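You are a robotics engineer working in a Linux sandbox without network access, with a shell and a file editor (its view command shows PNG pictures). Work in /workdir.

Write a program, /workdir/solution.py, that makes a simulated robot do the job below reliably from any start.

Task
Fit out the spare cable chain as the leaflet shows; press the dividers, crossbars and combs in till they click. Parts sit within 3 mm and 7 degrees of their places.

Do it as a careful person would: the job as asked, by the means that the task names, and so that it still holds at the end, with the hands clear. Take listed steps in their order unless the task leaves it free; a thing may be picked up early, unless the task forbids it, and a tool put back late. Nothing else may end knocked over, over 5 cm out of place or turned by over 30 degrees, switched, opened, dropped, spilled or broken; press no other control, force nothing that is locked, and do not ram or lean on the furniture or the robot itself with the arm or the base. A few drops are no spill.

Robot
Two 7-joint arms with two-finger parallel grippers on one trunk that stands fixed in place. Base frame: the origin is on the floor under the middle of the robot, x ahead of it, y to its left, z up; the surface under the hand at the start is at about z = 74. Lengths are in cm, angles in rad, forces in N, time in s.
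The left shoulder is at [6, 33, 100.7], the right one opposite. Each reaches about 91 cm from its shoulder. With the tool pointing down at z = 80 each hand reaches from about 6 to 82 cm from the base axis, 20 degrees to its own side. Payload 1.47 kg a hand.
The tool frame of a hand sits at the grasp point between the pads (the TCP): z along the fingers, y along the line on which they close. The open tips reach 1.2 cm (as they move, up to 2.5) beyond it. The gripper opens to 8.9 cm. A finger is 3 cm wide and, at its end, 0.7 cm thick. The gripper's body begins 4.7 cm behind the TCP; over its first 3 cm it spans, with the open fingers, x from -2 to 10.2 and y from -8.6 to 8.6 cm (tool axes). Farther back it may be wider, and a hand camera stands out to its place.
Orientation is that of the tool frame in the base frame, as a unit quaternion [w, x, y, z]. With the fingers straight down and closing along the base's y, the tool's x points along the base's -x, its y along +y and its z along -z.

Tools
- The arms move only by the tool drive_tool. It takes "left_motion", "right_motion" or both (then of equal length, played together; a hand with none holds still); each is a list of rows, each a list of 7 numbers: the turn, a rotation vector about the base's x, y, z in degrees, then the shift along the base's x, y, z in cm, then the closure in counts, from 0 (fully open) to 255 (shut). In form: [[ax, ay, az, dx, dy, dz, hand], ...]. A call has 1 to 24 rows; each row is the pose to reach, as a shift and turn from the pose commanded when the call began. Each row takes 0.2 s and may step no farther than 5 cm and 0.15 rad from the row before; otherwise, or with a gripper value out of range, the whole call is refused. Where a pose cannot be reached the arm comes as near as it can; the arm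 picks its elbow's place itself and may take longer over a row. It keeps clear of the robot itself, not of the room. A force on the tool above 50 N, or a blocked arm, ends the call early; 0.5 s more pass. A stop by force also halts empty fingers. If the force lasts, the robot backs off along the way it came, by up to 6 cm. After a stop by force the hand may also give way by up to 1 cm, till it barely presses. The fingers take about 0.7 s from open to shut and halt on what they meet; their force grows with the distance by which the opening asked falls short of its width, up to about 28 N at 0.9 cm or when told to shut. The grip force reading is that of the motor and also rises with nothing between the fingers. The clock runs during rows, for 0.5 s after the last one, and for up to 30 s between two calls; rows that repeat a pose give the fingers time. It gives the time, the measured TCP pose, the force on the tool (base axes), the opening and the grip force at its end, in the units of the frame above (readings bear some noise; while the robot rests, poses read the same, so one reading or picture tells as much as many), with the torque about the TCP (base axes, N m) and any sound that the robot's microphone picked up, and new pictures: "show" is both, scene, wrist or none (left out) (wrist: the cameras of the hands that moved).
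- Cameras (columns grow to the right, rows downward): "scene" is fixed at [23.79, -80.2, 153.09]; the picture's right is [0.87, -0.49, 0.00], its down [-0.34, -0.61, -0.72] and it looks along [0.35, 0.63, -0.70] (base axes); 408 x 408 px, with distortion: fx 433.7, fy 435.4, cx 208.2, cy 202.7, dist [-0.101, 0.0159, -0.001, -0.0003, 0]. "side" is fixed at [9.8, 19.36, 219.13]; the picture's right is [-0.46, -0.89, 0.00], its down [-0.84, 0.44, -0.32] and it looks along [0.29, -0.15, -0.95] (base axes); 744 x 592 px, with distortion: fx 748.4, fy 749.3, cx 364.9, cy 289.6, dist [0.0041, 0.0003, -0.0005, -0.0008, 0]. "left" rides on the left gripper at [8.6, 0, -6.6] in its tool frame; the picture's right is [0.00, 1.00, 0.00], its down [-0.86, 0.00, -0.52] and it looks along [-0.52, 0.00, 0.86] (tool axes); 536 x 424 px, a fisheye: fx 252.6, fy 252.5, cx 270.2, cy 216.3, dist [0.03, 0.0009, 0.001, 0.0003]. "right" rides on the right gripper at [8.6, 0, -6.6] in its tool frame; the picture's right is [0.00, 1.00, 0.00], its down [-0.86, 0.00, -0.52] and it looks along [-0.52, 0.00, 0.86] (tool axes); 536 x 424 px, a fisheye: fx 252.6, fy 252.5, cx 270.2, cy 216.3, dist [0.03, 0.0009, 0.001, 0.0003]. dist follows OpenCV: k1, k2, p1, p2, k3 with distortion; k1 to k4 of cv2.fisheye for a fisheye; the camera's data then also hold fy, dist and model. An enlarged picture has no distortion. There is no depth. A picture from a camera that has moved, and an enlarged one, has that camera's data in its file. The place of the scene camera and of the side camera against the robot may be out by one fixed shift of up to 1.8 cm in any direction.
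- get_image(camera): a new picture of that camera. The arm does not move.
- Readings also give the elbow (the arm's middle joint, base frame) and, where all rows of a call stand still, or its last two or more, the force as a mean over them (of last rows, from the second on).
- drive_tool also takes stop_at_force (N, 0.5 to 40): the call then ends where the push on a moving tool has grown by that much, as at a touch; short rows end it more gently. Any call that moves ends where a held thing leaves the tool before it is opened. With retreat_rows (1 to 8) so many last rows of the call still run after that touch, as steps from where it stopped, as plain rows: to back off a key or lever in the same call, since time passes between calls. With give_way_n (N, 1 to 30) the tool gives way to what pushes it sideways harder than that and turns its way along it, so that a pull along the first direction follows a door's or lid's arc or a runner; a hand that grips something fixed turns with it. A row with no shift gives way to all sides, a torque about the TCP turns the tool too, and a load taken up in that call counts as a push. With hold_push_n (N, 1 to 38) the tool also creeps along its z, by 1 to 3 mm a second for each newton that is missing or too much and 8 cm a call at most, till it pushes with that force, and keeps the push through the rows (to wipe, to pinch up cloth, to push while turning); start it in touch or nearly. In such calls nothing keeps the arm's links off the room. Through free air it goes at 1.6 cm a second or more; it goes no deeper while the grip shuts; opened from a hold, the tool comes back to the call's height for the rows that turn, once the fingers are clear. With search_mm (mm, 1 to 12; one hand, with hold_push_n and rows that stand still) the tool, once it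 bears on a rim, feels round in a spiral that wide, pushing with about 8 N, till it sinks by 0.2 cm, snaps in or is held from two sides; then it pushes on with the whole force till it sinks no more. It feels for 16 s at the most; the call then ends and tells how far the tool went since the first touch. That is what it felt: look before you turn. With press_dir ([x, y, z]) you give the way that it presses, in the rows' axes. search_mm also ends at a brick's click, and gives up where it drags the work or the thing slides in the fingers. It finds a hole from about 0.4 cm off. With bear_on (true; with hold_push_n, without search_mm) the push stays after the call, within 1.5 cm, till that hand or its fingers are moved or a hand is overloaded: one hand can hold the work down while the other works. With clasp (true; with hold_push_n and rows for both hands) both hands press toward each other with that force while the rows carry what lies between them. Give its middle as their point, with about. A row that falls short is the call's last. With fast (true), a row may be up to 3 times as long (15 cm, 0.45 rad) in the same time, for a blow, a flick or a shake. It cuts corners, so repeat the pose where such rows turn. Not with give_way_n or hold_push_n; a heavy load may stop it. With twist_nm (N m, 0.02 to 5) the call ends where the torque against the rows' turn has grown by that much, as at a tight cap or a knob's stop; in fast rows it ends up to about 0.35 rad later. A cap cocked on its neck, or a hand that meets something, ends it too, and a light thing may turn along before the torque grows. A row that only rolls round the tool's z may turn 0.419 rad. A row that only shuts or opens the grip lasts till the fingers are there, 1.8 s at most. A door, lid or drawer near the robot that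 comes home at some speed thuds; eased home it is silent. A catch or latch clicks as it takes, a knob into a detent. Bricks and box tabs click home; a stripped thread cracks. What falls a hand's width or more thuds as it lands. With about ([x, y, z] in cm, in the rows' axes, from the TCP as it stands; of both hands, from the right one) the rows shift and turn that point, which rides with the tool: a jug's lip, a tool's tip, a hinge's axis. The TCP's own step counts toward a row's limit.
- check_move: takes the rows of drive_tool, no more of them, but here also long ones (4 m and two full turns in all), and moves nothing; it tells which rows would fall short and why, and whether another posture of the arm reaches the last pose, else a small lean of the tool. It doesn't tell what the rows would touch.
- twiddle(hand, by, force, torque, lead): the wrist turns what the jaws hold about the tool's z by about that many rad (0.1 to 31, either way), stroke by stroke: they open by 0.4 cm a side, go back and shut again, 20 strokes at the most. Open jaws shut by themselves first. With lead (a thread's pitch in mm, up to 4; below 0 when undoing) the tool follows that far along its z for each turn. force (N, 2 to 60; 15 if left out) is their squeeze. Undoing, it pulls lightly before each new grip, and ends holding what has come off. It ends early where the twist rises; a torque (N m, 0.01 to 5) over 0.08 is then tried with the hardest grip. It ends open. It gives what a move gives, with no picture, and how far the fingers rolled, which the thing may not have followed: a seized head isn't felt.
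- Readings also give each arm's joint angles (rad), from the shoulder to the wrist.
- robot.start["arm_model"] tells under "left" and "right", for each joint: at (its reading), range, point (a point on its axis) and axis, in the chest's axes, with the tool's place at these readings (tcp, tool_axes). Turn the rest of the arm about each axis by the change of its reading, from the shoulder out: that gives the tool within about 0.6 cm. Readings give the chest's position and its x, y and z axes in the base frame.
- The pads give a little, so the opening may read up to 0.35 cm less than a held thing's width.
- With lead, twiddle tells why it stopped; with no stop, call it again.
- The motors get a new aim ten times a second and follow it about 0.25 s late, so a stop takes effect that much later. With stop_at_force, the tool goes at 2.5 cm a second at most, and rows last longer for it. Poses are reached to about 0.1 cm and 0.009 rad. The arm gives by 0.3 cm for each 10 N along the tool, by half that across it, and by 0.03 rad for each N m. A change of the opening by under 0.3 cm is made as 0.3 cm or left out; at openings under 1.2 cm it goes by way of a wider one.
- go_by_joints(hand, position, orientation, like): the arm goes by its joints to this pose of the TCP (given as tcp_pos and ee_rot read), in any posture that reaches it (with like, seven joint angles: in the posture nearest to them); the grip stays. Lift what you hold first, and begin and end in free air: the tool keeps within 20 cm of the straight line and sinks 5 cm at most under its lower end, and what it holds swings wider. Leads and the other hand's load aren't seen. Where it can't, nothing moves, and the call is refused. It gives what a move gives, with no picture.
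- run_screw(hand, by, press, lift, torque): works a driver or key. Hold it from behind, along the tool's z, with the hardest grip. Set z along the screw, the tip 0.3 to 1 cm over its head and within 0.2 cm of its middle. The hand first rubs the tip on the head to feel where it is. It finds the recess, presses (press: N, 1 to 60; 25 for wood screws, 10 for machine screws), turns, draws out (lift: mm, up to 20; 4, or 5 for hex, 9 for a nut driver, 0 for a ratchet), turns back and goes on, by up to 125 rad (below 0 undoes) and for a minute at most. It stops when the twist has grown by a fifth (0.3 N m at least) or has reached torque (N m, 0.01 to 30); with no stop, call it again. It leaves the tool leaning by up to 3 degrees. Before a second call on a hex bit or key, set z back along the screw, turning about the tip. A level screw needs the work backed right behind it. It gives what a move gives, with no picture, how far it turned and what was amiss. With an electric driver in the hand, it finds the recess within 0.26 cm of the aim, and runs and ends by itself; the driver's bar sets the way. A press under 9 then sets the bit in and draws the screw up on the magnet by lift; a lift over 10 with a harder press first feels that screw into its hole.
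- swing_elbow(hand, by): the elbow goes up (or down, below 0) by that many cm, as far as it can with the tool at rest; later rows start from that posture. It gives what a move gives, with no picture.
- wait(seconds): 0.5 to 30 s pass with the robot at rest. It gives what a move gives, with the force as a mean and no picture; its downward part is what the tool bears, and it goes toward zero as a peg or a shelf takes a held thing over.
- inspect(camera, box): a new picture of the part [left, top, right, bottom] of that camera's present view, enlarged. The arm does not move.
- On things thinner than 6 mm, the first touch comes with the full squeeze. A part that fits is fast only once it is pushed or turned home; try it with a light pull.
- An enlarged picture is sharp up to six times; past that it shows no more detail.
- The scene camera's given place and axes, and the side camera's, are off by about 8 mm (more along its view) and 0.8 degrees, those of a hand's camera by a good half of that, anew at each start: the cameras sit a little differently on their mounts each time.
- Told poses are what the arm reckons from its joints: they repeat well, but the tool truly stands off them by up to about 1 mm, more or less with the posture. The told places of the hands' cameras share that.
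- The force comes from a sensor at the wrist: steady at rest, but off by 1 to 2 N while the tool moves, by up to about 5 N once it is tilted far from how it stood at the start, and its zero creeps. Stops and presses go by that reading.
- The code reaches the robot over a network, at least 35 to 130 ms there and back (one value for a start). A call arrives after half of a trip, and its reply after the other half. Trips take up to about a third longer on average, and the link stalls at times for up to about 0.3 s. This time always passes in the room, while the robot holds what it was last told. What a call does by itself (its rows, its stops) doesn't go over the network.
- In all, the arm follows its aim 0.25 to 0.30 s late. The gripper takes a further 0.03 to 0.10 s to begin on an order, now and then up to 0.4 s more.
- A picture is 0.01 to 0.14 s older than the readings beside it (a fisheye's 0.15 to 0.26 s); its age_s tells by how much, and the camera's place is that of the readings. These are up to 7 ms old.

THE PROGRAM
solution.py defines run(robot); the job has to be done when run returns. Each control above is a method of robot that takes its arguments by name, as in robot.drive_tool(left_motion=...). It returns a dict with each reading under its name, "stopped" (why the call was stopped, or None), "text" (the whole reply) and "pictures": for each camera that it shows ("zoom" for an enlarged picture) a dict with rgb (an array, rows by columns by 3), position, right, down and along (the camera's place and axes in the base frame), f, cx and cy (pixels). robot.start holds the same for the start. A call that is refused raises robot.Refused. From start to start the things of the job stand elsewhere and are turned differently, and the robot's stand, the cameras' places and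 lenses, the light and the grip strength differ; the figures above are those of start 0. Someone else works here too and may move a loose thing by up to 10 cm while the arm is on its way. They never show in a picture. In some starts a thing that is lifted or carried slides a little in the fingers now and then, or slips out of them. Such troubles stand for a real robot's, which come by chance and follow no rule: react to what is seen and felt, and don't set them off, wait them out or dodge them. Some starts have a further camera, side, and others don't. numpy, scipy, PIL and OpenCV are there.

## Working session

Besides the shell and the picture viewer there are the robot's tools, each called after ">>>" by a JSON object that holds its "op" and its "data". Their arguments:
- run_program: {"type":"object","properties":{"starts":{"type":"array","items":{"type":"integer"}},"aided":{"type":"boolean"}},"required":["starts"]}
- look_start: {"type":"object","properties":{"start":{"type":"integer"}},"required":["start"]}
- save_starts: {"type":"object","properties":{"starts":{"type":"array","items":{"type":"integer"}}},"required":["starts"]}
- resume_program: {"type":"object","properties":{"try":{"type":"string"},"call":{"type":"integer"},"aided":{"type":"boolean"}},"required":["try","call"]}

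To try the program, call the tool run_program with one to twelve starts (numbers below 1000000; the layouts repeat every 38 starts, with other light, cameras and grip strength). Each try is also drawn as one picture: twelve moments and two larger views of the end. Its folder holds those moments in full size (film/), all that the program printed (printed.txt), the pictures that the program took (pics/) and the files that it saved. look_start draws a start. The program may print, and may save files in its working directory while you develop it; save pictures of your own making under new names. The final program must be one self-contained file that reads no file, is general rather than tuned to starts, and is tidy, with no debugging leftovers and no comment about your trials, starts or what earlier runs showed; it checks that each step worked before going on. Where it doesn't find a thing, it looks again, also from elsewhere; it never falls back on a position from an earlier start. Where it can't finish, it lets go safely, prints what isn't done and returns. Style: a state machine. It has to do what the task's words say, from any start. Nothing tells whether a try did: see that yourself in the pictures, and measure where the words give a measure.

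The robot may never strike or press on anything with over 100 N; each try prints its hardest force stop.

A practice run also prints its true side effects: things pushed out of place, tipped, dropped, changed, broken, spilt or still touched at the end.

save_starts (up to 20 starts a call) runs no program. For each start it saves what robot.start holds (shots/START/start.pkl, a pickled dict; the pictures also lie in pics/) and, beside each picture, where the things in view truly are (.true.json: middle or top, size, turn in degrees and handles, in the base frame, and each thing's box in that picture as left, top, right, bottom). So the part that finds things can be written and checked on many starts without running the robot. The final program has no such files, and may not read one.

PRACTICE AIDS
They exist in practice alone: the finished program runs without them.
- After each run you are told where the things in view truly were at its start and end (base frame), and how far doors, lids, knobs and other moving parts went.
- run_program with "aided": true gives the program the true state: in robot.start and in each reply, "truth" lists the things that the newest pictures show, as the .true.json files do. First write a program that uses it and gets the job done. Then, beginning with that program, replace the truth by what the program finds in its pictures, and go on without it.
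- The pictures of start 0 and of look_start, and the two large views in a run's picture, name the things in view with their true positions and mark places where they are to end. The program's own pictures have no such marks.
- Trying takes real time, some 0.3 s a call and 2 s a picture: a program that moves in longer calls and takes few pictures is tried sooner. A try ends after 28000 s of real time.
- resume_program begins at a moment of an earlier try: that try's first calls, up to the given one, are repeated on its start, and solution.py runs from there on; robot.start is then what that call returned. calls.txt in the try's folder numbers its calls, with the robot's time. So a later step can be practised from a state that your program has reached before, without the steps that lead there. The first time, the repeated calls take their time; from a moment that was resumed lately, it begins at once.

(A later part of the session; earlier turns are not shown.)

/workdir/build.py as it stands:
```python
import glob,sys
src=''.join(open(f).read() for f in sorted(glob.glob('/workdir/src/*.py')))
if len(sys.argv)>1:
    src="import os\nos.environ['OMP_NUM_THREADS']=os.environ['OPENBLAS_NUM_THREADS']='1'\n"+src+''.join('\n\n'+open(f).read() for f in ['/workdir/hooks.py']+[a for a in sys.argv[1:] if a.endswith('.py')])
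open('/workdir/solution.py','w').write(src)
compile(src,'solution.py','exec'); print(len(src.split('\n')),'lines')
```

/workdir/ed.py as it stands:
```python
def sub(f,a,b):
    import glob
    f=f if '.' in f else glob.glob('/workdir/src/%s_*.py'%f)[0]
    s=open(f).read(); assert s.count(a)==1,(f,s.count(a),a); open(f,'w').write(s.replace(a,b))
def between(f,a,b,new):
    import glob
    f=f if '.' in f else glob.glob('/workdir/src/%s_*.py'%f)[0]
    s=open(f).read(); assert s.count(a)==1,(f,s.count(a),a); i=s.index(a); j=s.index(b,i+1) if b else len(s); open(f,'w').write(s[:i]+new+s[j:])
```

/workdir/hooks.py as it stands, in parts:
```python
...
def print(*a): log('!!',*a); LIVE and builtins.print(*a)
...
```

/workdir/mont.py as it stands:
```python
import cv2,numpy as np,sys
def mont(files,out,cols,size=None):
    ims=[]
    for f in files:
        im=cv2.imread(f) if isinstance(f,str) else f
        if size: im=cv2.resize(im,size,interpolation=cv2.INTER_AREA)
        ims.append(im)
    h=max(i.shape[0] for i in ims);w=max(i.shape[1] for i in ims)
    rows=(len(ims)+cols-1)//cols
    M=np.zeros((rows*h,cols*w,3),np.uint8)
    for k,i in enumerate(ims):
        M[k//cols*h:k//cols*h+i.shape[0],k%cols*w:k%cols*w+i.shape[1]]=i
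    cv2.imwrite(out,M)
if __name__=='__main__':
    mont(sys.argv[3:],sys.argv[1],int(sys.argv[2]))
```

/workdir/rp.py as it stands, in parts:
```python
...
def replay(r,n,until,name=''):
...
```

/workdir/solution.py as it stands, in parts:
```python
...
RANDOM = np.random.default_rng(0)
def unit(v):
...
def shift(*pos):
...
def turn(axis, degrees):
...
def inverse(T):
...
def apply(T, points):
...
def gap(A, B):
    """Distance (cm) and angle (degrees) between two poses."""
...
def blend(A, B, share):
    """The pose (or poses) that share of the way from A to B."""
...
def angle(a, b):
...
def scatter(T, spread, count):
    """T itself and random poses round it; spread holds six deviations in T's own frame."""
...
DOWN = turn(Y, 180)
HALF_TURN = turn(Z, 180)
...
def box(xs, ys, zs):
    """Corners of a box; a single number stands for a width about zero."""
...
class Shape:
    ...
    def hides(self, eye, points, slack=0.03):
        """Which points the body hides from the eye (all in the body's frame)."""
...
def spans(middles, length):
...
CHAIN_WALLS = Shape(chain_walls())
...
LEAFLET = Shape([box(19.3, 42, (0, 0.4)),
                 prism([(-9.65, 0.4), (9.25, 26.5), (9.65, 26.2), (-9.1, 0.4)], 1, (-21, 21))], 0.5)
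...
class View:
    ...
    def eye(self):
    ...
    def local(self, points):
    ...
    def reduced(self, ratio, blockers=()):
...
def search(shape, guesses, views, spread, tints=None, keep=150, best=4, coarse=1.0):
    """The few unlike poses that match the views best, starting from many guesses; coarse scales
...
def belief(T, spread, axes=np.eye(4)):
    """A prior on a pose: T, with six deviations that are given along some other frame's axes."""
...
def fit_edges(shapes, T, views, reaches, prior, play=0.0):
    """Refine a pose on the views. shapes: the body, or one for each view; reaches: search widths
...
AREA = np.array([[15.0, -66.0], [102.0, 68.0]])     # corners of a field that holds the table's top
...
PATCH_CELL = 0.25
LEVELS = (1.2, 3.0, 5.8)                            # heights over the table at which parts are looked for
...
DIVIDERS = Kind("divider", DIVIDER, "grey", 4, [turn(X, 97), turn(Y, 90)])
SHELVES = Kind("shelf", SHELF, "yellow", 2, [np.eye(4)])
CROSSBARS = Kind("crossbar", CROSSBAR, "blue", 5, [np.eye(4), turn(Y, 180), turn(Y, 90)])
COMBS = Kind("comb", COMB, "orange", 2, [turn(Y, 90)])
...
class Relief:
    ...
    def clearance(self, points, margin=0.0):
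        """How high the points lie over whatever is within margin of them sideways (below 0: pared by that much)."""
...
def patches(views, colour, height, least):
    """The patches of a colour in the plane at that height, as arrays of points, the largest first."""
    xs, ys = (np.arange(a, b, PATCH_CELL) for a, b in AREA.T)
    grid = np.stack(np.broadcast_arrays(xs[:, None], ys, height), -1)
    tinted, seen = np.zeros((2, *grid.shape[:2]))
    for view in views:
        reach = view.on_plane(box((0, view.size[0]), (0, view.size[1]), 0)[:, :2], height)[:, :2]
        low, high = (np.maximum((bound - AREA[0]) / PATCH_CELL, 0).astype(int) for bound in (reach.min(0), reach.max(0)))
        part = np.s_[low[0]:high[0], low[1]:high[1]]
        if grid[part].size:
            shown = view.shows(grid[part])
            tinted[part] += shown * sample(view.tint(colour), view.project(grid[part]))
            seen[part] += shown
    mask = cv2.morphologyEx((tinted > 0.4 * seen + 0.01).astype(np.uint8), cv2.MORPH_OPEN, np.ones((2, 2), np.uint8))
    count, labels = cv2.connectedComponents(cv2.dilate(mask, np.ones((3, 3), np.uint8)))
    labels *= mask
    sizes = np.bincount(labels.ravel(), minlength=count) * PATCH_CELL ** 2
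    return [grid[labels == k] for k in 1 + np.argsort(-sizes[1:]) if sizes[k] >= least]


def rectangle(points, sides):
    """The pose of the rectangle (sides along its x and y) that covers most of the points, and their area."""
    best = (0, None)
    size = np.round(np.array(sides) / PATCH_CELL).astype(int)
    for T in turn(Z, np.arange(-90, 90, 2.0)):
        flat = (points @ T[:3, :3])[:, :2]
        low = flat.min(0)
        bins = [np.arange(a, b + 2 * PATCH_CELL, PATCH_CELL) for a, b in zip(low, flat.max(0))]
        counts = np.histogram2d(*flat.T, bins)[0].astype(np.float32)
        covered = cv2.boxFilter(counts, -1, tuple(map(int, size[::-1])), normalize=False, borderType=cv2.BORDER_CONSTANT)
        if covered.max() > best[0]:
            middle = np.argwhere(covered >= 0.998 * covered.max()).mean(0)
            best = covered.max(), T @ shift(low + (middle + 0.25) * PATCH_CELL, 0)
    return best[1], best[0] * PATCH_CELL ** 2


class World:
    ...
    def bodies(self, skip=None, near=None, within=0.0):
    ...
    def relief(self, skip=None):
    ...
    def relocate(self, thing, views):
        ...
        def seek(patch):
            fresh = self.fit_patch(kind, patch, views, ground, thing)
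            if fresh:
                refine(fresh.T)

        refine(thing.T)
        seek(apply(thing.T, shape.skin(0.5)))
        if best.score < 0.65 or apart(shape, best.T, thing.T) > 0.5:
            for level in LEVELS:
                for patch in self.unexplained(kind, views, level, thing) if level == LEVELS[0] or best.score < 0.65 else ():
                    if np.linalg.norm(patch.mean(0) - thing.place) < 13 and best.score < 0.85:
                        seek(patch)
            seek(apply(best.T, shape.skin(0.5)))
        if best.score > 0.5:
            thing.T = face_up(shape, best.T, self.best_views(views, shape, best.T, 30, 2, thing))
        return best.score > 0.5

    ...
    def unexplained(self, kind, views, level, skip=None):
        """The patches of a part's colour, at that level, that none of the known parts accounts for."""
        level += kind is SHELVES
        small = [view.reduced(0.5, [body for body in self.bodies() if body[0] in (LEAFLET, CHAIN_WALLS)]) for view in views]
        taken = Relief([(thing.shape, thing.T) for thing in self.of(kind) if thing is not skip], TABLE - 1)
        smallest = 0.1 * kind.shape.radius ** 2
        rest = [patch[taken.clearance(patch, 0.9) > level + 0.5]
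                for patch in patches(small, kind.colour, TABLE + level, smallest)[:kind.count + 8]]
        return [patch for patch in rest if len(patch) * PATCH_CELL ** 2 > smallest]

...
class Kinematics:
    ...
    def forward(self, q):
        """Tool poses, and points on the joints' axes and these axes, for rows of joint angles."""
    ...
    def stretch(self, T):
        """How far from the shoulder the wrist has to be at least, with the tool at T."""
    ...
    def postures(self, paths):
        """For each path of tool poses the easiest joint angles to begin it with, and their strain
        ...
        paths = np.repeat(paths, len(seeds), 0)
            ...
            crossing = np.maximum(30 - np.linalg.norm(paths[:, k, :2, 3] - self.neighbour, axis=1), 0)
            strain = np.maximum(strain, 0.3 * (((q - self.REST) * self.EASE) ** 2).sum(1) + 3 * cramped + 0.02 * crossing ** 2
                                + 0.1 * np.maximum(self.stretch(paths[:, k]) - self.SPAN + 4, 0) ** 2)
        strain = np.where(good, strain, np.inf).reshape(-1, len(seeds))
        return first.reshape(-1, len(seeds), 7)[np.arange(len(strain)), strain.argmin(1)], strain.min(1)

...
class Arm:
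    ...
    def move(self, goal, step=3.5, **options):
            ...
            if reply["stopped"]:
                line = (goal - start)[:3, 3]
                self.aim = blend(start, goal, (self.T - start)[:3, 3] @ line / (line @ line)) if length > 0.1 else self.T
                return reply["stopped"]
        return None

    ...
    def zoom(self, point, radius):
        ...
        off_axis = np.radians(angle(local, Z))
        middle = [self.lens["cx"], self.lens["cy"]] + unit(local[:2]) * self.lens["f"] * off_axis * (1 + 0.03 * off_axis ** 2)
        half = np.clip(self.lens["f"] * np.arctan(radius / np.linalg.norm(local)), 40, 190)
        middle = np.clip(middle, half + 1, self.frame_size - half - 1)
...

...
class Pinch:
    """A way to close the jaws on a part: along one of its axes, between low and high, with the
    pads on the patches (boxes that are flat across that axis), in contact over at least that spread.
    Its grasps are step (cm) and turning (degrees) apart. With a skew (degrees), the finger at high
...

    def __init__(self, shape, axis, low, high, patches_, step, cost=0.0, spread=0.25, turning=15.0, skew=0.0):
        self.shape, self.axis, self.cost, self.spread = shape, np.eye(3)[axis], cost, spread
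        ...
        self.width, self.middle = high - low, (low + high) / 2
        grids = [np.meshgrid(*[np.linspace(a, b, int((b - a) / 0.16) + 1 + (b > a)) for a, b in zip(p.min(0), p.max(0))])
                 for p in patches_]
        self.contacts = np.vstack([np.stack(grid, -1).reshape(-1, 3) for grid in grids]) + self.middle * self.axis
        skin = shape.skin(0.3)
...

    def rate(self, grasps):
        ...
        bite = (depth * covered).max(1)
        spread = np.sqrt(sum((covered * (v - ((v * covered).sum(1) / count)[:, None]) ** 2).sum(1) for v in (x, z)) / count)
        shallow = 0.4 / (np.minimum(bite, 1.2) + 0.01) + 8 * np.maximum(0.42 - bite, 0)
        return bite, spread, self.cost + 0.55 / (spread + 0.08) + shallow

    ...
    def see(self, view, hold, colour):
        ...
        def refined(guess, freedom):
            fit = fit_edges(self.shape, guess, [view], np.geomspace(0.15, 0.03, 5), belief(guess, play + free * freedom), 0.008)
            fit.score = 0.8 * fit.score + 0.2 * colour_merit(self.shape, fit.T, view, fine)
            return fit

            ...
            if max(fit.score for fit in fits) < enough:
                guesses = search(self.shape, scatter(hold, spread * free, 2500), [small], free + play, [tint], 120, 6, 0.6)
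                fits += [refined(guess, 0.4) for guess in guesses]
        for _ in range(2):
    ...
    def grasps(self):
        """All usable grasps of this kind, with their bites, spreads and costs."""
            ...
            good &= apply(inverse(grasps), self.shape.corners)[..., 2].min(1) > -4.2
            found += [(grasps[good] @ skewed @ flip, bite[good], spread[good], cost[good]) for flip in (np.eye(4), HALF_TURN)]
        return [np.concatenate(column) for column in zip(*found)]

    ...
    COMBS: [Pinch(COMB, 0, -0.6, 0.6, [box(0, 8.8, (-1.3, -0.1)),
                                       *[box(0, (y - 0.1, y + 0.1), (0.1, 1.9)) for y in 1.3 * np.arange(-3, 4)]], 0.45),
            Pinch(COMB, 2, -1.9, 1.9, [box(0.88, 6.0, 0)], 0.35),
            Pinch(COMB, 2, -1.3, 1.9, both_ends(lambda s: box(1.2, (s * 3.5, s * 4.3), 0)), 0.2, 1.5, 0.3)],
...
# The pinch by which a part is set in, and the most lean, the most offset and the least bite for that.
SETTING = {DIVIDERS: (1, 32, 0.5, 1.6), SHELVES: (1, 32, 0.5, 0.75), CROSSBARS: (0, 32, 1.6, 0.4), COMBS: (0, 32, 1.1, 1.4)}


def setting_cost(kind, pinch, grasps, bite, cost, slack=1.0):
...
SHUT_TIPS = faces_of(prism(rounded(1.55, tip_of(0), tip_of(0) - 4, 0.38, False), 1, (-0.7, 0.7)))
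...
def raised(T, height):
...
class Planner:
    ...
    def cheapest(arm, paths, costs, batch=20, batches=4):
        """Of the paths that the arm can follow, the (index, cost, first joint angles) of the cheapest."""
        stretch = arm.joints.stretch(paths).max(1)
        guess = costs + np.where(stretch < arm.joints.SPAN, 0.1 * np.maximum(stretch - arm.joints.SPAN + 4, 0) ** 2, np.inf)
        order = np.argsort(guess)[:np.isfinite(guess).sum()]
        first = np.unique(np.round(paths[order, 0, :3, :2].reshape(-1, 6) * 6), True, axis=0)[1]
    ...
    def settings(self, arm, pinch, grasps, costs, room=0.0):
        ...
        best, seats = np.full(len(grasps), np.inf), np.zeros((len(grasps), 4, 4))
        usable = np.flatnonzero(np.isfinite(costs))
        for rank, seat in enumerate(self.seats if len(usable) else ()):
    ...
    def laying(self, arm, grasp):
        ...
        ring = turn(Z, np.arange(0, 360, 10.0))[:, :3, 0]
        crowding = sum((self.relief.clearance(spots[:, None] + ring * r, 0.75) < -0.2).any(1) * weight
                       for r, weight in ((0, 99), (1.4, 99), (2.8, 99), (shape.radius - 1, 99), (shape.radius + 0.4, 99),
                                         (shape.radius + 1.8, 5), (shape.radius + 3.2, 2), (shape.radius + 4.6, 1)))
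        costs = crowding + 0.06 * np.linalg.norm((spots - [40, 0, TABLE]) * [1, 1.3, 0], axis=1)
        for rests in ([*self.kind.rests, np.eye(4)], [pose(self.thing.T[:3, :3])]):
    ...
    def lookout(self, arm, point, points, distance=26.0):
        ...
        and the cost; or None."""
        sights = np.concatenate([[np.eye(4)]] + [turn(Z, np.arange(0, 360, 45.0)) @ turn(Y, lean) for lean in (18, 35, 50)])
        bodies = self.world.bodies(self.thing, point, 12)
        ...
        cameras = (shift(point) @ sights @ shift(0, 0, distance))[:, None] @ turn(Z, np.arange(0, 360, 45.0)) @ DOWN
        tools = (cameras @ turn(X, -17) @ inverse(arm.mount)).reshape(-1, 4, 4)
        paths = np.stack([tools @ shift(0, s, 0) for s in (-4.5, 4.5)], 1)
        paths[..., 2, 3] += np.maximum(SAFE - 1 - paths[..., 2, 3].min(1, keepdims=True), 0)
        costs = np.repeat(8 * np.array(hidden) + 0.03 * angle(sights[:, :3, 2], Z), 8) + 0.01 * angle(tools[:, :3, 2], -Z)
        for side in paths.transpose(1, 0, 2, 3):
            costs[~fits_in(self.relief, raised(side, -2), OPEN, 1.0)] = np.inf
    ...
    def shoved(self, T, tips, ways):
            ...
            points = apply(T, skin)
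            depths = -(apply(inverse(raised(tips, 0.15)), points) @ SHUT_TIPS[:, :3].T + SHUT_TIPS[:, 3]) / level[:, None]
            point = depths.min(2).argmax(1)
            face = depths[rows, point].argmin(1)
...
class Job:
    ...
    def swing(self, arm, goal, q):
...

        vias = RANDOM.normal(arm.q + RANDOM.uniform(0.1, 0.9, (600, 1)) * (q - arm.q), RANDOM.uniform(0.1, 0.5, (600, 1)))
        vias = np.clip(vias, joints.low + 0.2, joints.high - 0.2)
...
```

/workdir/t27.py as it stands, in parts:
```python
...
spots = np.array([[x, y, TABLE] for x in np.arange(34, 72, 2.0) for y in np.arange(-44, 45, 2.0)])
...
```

```bash
cd /workdir && python - <<'E'
from ed import *
sub('e','''        low, high = (np.maximum((bound - AREA[0]) / PATCH_CELL, 0).astype(int) for bound in (reach.min(0), reach.max(0)))
''','''        low, high = np.maximum(([reach.min(0), reach.max(0)] - AREA[0]) / PATCH_CELL, 0).astype(int)
''')
sub('e','''        covered = cv2.boxFilter(counts, -1, tuple(map(int, size[::-1])), normalize=False, borderType=cv2.BORDER_CONSTANT)
''','''        covered = cv2.boxFilter(counts, -1, size[::-1].tolist(), normalize=False, borderType=cv2.BORDER_CONSTANT)
''')
sub('e','''                for patch in self.unexplained(kind, views, level, thing) if level == LEVELS[0] or best.score < 0.65 else ():
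                    if np.linalg.norm(patch.mean(0) - thing.place) < 13 and best.score < 0.85:
                        seek(patch)
''','''                for patch in self.unexplained(kind, views, level, thing):
                    if np.linalg.norm(patch.mean(0) - thing.place) < 13 and best.score < 0.85:
                        seek(patch)
                if best.score >= 0.65:
                    break
''')
sub('e','''        small = [view.reduced(0.5, [body for body in self.bodies() if body[0] in (LEAFLET, CHAIN_WALLS)]) for view in views]
''','''        screens = [body for body in self.bodies() if body[0] in (LEAFLET, CHAIN_WALLS)]
        small = [view.reduced(0.5, screens) for view in views]
''')
sub('f','''            strain = np.maximum(strain, 0.3 * (((q - self.REST) * self.EASE) ** 2).sum(1) + 3 * cramped + 0.02 * crossing ** 2
                                + 0.1 * np.maximum(self.stretch(paths[:, k]) - self.SPAN + 4, 0) ** 2)
''','''            bent = (((q - self.REST) * self.EASE) ** 2).sum(1)
            stretched = np.maximum(self.stretch(paths[:, k]) - self.SPAN + 4, 0)
            strain = np.maximum(strain, 0.3 * bent + 3 * cramped + 0.02 * crossing ** 2 + 0.1 * stretched ** 2)
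''')
sub('f','''                line = (goal - start)[:3, 3]
                self.aim = blend(start, goal, (self.T - start)[:3, 3] @ line / (line @ line)) if length > 0.1 else self.T
''','''                line, gone = (goal - start)[:3, 3], (self.T - start)[:3, 3]
                self.aim = blend(start, goal, gone @ line / (line @ line)) if length > 0.1 else self.T
''')
sub('f','''        middle = [self.lens["cx"], self.lens["cy"]] + unit(local[:2]) * self.lens["f"] * off_axis * (1 + 0.03 * off_axis ** 2)
''','''        off_centre = self.lens["f"] * off_axis * (1 + 0.03 * off_axis ** 2)
        middle = [self.lens["cx"], self.lens["cy"]] + unit(local[:2]) * off_centre
''')
sub('g','''        grids = [np.meshgrid(*[np.linspace(a, b, int((b - a) / 0.16) + 1 + (b > a)) for a, b in zip(p.min(0), p.max(0))])
                 for p in patches_]
''','''        bounds = [zip(face.min(0), face.max(0)) for face in faces]
        grids = [np.meshgrid(*[np.linspace(a, b, int((b - a) / 0.16) + 1 + (b > a)) for a, b in own]) for own in bounds]
''')
sub('g','high, patches_, step','high, faces, step')
sub('g','pads on the patches (boxes','pads on the faces (boxes')
sub('g','''        spread = np.sqrt(sum((covered * (v - ((v * covered).sum(1) / count)[:, None]) ** 2).sum(1) for v in (x, z)) / count)
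''','''        offsets = [v - ((v * covered).sum(1) / count)[:, None] for v in (x, z)]
        spread = np.sqrt(sum((covered * offset ** 2).sum(1) for offset in offsets) / count)
''')
sub('g','''            fit = fit_edges(self.shape, guess, [view], np.geomspace(0.15, 0.03, 5), belief(guess, play + free * freedom), 0.008)
''','''            prior = belief(guess, play + free * freedom)
            fit = fit_edges(self.shape, guess, [view], np.geomspace(0.15, 0.03, 5), prior, 0.008)
''')
sub('g','''                guesses = search(self.shape, scatter(hold, spread * free, 2500), [small], free + play, [tint], 120, 6, 0.6)
''','''                guesses = scatter(hold, spread * free, 2500)
                guesses = search(self.shape, guesses, [small], free + play, [tint], 120, 6, 0.6)
''')
sub('g','''            found += [(grasps[good] @ skewed @ flip, bite[good], spread[good], cost[good]) for flip in (np.eye(4), HALF_TURN)]
''','''            for flip in (np.eye(4), HALF_TURN):
                found.append((grasps[good] @ skewed @ flip, bite[good], spread[good], cost[good]))
''')
sub('g','''                                       *[box(0, (y - 0.1, y + 0.1), (0.1, 1.9)) for y in 1.3 * np.arange(-3, 4)]], 0.45),
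''','''                                       *[box(0, y, (0.1, 1.9)) for y in spans(1.3 * np.arange(-3, 4), 0.2)]], 0.45),
''')
sub('g','''SETTING = {DIVIDERS: (1, 32, 0.5, 1.6), SHELVES: (1, 32, 0.5, 0.75), CROSSBARS: (0, 32, 1.6, 0.4), COMBS: (0, 32, 1.1, 1.4)}
''','''SETTING = {DIVIDERS: (1, 32, 0.5, 1.6), SHELVES: (1, 32, 0.5, 0.75),
           CROSSBARS: (0, 32, 1.6, 0.4), COMBS: (0, 32, 1.1, 1.4)}
''')
sub('g','''        stretch = arm.joints.stretch(paths).max(1)
        guess = costs + np.where(stretch < arm.joints.SPAN, 0.1 * np.maximum(stretch - arm.joints.SPAN + 4, 0) ** 2, np.inf)
''','''        excess = arm.joints.stretch(paths).max(1) - arm.joints.SPAN
        guess = costs + np.where(excess < 0, 0.1 * np.maximum(excess + 4, 0) ** 2, np.inf)
''')
sub('g','''        crowding = sum((self.relief.clearance(spots[:, None] + ring * r, 0.75) < -0.2).any(1) * weight
''','''        crowding = sum((self.relief.clearance(spots[:, None] + ring * r, 0.75) < -0.2).any(1) * weight
''')
between('g','''        crowding = sum((self.relief.clearance(spots''','''        costs = crowding''','''        radii = [0, 1.4, 2.8, *(shape.radius + np.array([-1, 0.4, 1.8, 3.2, 4.6]))]
        crowding = sum((self.relief.clearance(spots[:, None] + ring * r, 0.75) < -0.2).any(1) * weight
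                       for r, weight in zip(radii, [99] * 5 + [5, 2, 1]))
''')
between('g','''        sights = np.concatenate([[np.eye(4)]]''','''        tools = (cameras''','''        ring = turn(Z, np.arange(0, 360, 45.0))
        sights = np.concatenate([[np.eye(4)]] + [ring @ turn(Y, lean) for lean in (18, 35, 50)])
        hidden = np.zeros((len(sights), len(points)), bool)
        for shape, T in self.world.bodies(self.thing, point, 12):
            eyes = apply(inverse(T), point + distance * sights[:, :3, 2])
            hidden |= [shape.hides(eye, apply(inverse(T), points), 0.3) for eye in eyes]
        cameras = (shift(point) @ sights @ shift(0, 0, distance))[:, None] @ ring @ DOWN
''')
sub('g','''        costs = np.repeat(8 * np.array(hidden) + 0.03 * angle(sights[:, :3, 2], Z), 8) + 0.01 * angle(tools[:, :3, 2], -Z)
''','''        costs = np.repeat(8 * hidden.mean(1) + 0.03 * angle(sights[:, :3, 2], Z), len(ring))
        costs += 0.01 * angle(tools[:, :3, 2], -Z)
''')
sub('g','''            depths = -(apply(inverse(raised(tips, 0.15)), points) @ SHUT_TIPS[:, :3].T + SHUT_TIPS[:, 3]) / level[:, None]
''','''            local = apply(inverse(raised(tips, 0.15)), points)
            depths = -(local @ SHUT_TIPS[:, :3].T + SHUT_TIPS[:, 3]) / level[:, None]
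''')
between('h','''        vias = RANDOM.normal(arm.q''','''        usable =''','''        between = arm.q + RANDOM.uniform(0.1, 0.9, (600, 1)) * (q - arm.q)
        vias = np.clip(RANDOM.normal(between, RANDOM.uniform(0.1, 0.5, (600, 1))), joints.low + 0.2, joints.high - 0.2)
        stops = joints.forward(vias)[0]
        costs = sum(gap(T, stops)[0] + 10 * np.linalg.norm(vias - angles, axis=1)
                    for T, angles in ((arm.T, arm.q), (goal, q)))
''')
E
python build.py; awk 'length>120{print FILENAME": "FNR": "length}' src/*.py; cat > unused.py <<'E'
import ast,re,collections
s=open('solution.py').read(); t=ast.parse(s)
names=collections.Counter(re.findall(r'[A-Za-z_]\w*',s))
for n in ast.walk(t):
    if isinstance(n,(ast.FunctionDef,ast.ClassDef)) and names[n.name]<2: print('unused def',n.name)
    if isinstance(n,ast.Attribute) and isinstance(n.ctx,ast.Store) and names[n.attr]<2: print('unused attr',n.attr)
for f in ast.walk(t):
    if isinstance(f,ast.FunctionDef):
        st={n.id for n in ast.walk(f) if isinstance(n,ast.Name) and isinstance(n.ctx,ast.Store)}|{a.arg for a in f.args.args}
        ld={n.id for n in ast.walk(f) if isinstance(n,ast.Name) and isinstance(n.ctx,ast.Load)}
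        for u in st-ld-{'_','self'}: print('unused local',f.name,u)
for n in t.body:
    if isinstance(n,ast.Assign):
        for x in ast.walk(n.targets[0]):
            if isinstance(x,ast.Name) and names[x.id]<2: print('unused const',x.id)
attrs=collections.defaultdict(set)
for n in ast.walk(t):
    if isinstance(n,ast.Attribute): attrs[n.attr].add(type(n.ctx).__name__)
print([a for a,c in attrs.items() if c=={'Store'}])
E
python unused.py; cat t15.py t12.py t13.py t18.py | head -80
```

```text
2550 lines
[]
# plan offline from a decide state
exec(open('rp.py').read()); ims=[]
for a in sys.argv[1:]:
    r,n=a.split(':'); job=state(r,int(n),'decide'); t=job.thing; t.misses=[]; t.jams=[]; t.setbacks=0
    log(r,n,t.kind.name,apply(inverse(job.world.chain),t.place),t.place,'tilt',angle(t.T[:3,2],Z))
    P=job.planner(); p=P.pick(); d=P.nudge(p.cost if p else np.inf)
    if d:
        ims.append(nudgeview(job,d,t.shape.radius*2.5)); t.T=P.relief.settled(t.shape,d.end[None])[0]; job.planner().pick()
if ims: mont(ims,'v/a.png',min(3,len(ims)))
# regression of in-hand looks: all measure states
exec(open('rp.py').read())
LOG=open('/dev/null','w')
TP={}; _tape=tape
def tape(r):
    if r not in TP: TP.clear(); TP[r]=_tape(r)
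    return TP[r]
_s=Pinch.see; G=[]
def see(self,view,hold,c):
    r=_s(self,view,hold,c); G[:]=[view,r,hold]; return r
Pinch.see=see
rows=[]
for f in sorted(glob.glob(sys.argv[1]+'/st/*_measure.pkl')):
    r=f.split('/')[1].replace('start',''); n=int(os.path.basename(f)[:4])
    job=load_state(f,None)
    if job.thing.kind.name not in sys.argv[2]: continue
    job=load_state(f,Tape(r,n,9999))
    try: job.arm.measure()
    except BaseException as e: builtins.print(r,n,e); continue
    view,fit,h0=G; T=job.arm.T@fit.T
    tr=[u for u in job.link.readings['truth'] if u['name']==NAMES[job.thing.kind.name]]
    u=min(tr,key=lambda u:np.linalg.norm(np.array(u['centre'])-T[:3,3])); e=np.linalg.norm(np.array(u['centre'])-T[:3,3])
    dt=abs(angle(T[:3,2],Z)-u['tilt']); dt=min(dt,abs(180-angle(T[:3,2],Z)-u['tilt'])) if job.thing.kind is SHELVES else dt
    rows.append((e,dt,fit.score))
    if e>.33 or dt>3.5 or gap(h0,fit.T)[1]>5 or fit.score<.62: builtins.print(r,n,job.thing.kind.name,PINCHES[job.thing.kind].index(job.arm.pinch),'score %.2f err %.2f dt %.0f'%(fit.score,e,dt),dd(h0,fit.T),flush=True)
R=np.array(rows); builtins.print(len(R),np.percentile(R,[50,90,98],axis=0).T)
# accuracy of relocate against the truth.  python t13.py make | python t13.py TAG [part of 2]
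exec(open('rp.py').read())
LOG=open('/dev/null','w')
if sys.argv[1]=='make':
    os.makedirs('loc',exist_ok=True); TP={}; _tape=tape
    def tape(r):
        if r not in TP: TP.clear(); TP[r]=_tape(r)
        return TP[r]
    for f in sorted(glob.glob('runs/%s_*/st/*_locate.pkl'%sys.argv[2])):
        r=f.split('/')[1].replace('start',''); n=int(os.path.basename(f)[:4])
        try:
            job=load_state(f,Tape(r,n,9999)); th=job.thing; views=next(job.look_at((5,)))
        except BaseException as e: continue
        tr=[u for u in job.link.readings.get('truth') or [] if u['name']==NAMES[th.kind.name]]
        if not tr: continue
        for v in views: v.bl=[(None,T) for s,T in v.blockers]
        with open('loc/%s_%04d.pkl'%(r,n),'wb') as o:
            p=_P(o); p.robot=0.123; p.ids={id(v):k for k,v in _consts().items()}; p.dump((job.world,th,views,tr,job.arm.T,job.arm.opening))
else:
    res={}; files=sorted(glob.glob('loc/*.pkl'))
    for f in files[int(sys.argv[2])::2]:
        u=_U(open(f,'rb')); u.robot=None; u.C=_consts(); W,th,views,tr,T,op=u.load()
        flat=th.place[2]<74.75 and th.kind is not DIVIDERS or th.kind is SHELVES and th.place[2]>75.9
        if flat and hash(int(f[-8:-4]))%4: continue
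        FITS.clear(); t0=time.process_time(); ok=W.relocate(th,views)
        u=min(tr,key=lambda u:np.linalg.norm(np.array(u['centre'])-th.place))
        dt=angle(th.T[:3,2],Z); dt=min(abs(dt-u['tilt']),abs(180-dt-u['tilt'])) if th.kind is SHELVES else abs(dt-u['tilt'])
        pts=apply(th.T,th.shape.corners); lo=apply(th.T,th.shape.corners)
        c=apply(th.T,(th.shape.corners.min(0)+th.shape.corners.max(0))/2)
        res[f[4:-4]]=(th.kind.name,bool(ok),np.array(u['centre'])-c,dt,getattr(th,'score',0),time.process_time()-t0,u['tilt'],u['centre'])
    pickle.dump(res,open('loc_%s_%s.res'%(sys.argv[1],sys.argv[2]),'wb'))
# survey regression: compare with the state saved after the first survey
exec(open('rp.py').read())
import io
runs=[os.path.basename(d).replace('start','') for d in sorted(glob.glob('runs/02[5689]_*')) if os.path.exists(d+'/tape.pkl')]
for r in runs[int(sys.argv[1])::2]:
    LOG=io.StringIO()
    f=sorted(glob.glob(rundir(r)+'/st/*_survey.pkl'))
    if not f: continue
    n=int(os.path.basename(f[0])[:4]); job=state(r,n,'survey'); t0=time.process_time(); job.survey(); FITS.clear(); dt=time.process_time()-t0
    old=state(r,NCALL[0]+1,'choose').world; W=job.world
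    err=[min([gap(t.T,u.T)[0] for u in W.of(t.kind)]+[99]) for t in old.things]
    builtins.print(r,len(old.things),len(W.things),'chain %.2f'%gap(old.chain,W.chain)[0],'max %.2f'%max(err),'least score %.2f'%min(t.score for t in W.things if t.kind in PARTS),'%.0fs'%dt,flush=True)
```

```bash
cd /workdir && cat dv.py | head -20; cat > t43.py <<'E'
exec(open('rp.py').read())
def keep(*a): pass
job=replay(sys.argv[1],int(sys.argv[2]),int(sys.argv[3]),sys.argv[4] if len(sys.argv)>4 else '')
E
(timeout 500 python t43.py 47_128 0 200 calibrate 2>&1 | grep -v '^#' | cut -c1-200 | tail -40) ; timeout 300 python t43.py 47_127 335 420 decide 2>&1 | grep -v '^#' | cut -c1-200 | tail -22
```

```text
import glob,pickle,json,time,os,sys
os.environ['OMP_NUM_THREADS']=os.environ['OPENBLAS_NUM_THREADS']='1'
for _f in sorted(glob.glob(os.environ.get('SRC','/workdir/src')+'/*.py')): exec(compile(open(_f).read(),_f,'exec'))
np.set_printoptions(precision=3,suppress=True,linewidth=200)
from mont import mont
def getv(s):
    S=pickle.load(open(sorted(glob.glob(f'/workdir/runs/*_start{s}/survey.pkl'))[-1],'rb'))
    for v in S['views']: v['pic']['rgb']=cv2.imdecode(v['pic']['rgb'],1)
    return S
STARTS=[2,4,7,10,12,19,20,23,24,25,29,33]
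def overlay(v,items,gamma=.7,scale=1):
    im=np.ascontiguousarray((255*(v.rgb/255)**gamma).astype(np.uint8)[...,::-1])
    if scale!=1: im=cv2.resize(im,None,fx=scale,fy=scale,interpolation=cv2.INTER_CUBIC)
    for sh,T in items:
        p,n,o=edge_samples(sh,T,v,3000)
        for u,oo in zip(v.project(apply(T,p)),o):
            u=np.round((u+.5)*scale-.5).astype(int); im[u[1],u[0]]=(0,255,0) if oo else (0,0,255)
            if scale>1.1: im[u[1]:u[1]+2,u[0]:u[0]+2]=(0,255,0) if oo else (0,0,255)
    return im
def bind(solids,pts):
== calibrate  call 0 cpu 0 setbacks 0
Traceback (most recent call last):
  File "/workdir/t43.py", line 3, in <module>
    job=replay(sys.argv[1],int(sys.argv[2]),int(sys.argv[3]),sys.argv[4] if len(sys.argv)>4 else '')
  File "<string>", line 33, in replay
  File "/workdir/src/h_job.py", line 28, in run
    self.state = self.state()
                 ~~~~~~~~~~^^
  File "hooks.py", line 92, in g
    return f(self)
  File "/workdir/src/h_job.py", line 124, in calibrate
    if arm.trust < 0.76:
       ^^^^^^^^^
AttributeError: 'Arm' object has no attribute 'trust'
== decide divider call 335 cpu 0 setbacks 1.5
    pick right pass pinch0 cost 8.0 gap 0.8 tilt 22 bite 0.63 (2.0s)
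== pick divider call 335 cpu 2 setbacks 1.5
    verify 0.85 n230 d[ 0.07  0.01 -0.  ] r[ 0.  -0.2  0.5]  (0.1s)
== measure divider call 345 cpu 3 setbacks 1.5
    see 0.69 n202 d[-0.01 -0.04  0.04] r[ 0.5  0.  -0. ] hold [-1.53 -0.    2.01]  (0.6s)
== hand_over divider call 347 cpu 3 setbacks 1.5
    see 0.75 n202 d[ 0.02 -0.03  0.02] r[ 1.   0.6 -0.1] hold [-1.5   0.    1.99]  (0.5s)
!! hand_over: the left arm fell 6.0 cm and 60 degrees short
== recover divider call 355 cpu 4 setbacks 2.5
== measure divider call 356 cpu 4 setbacks 2.5
    see 0.35 n31 d[-0.42  0.12 -0.55] r[-0.3 -3.5  0.1] hold [-1.94  0.15  1.42]  (0.4s)
!! measure: the divider is not seen in the hand
== recover divider call 356 cpu 4 setbacks 3.5
== measure divider call 357 cpu 4 setbacks 3.5
diverged at 363: wait instead of go_by_joints
```

```bash
cd /workdir && python build.py dev
```

```text
2657 lines
```

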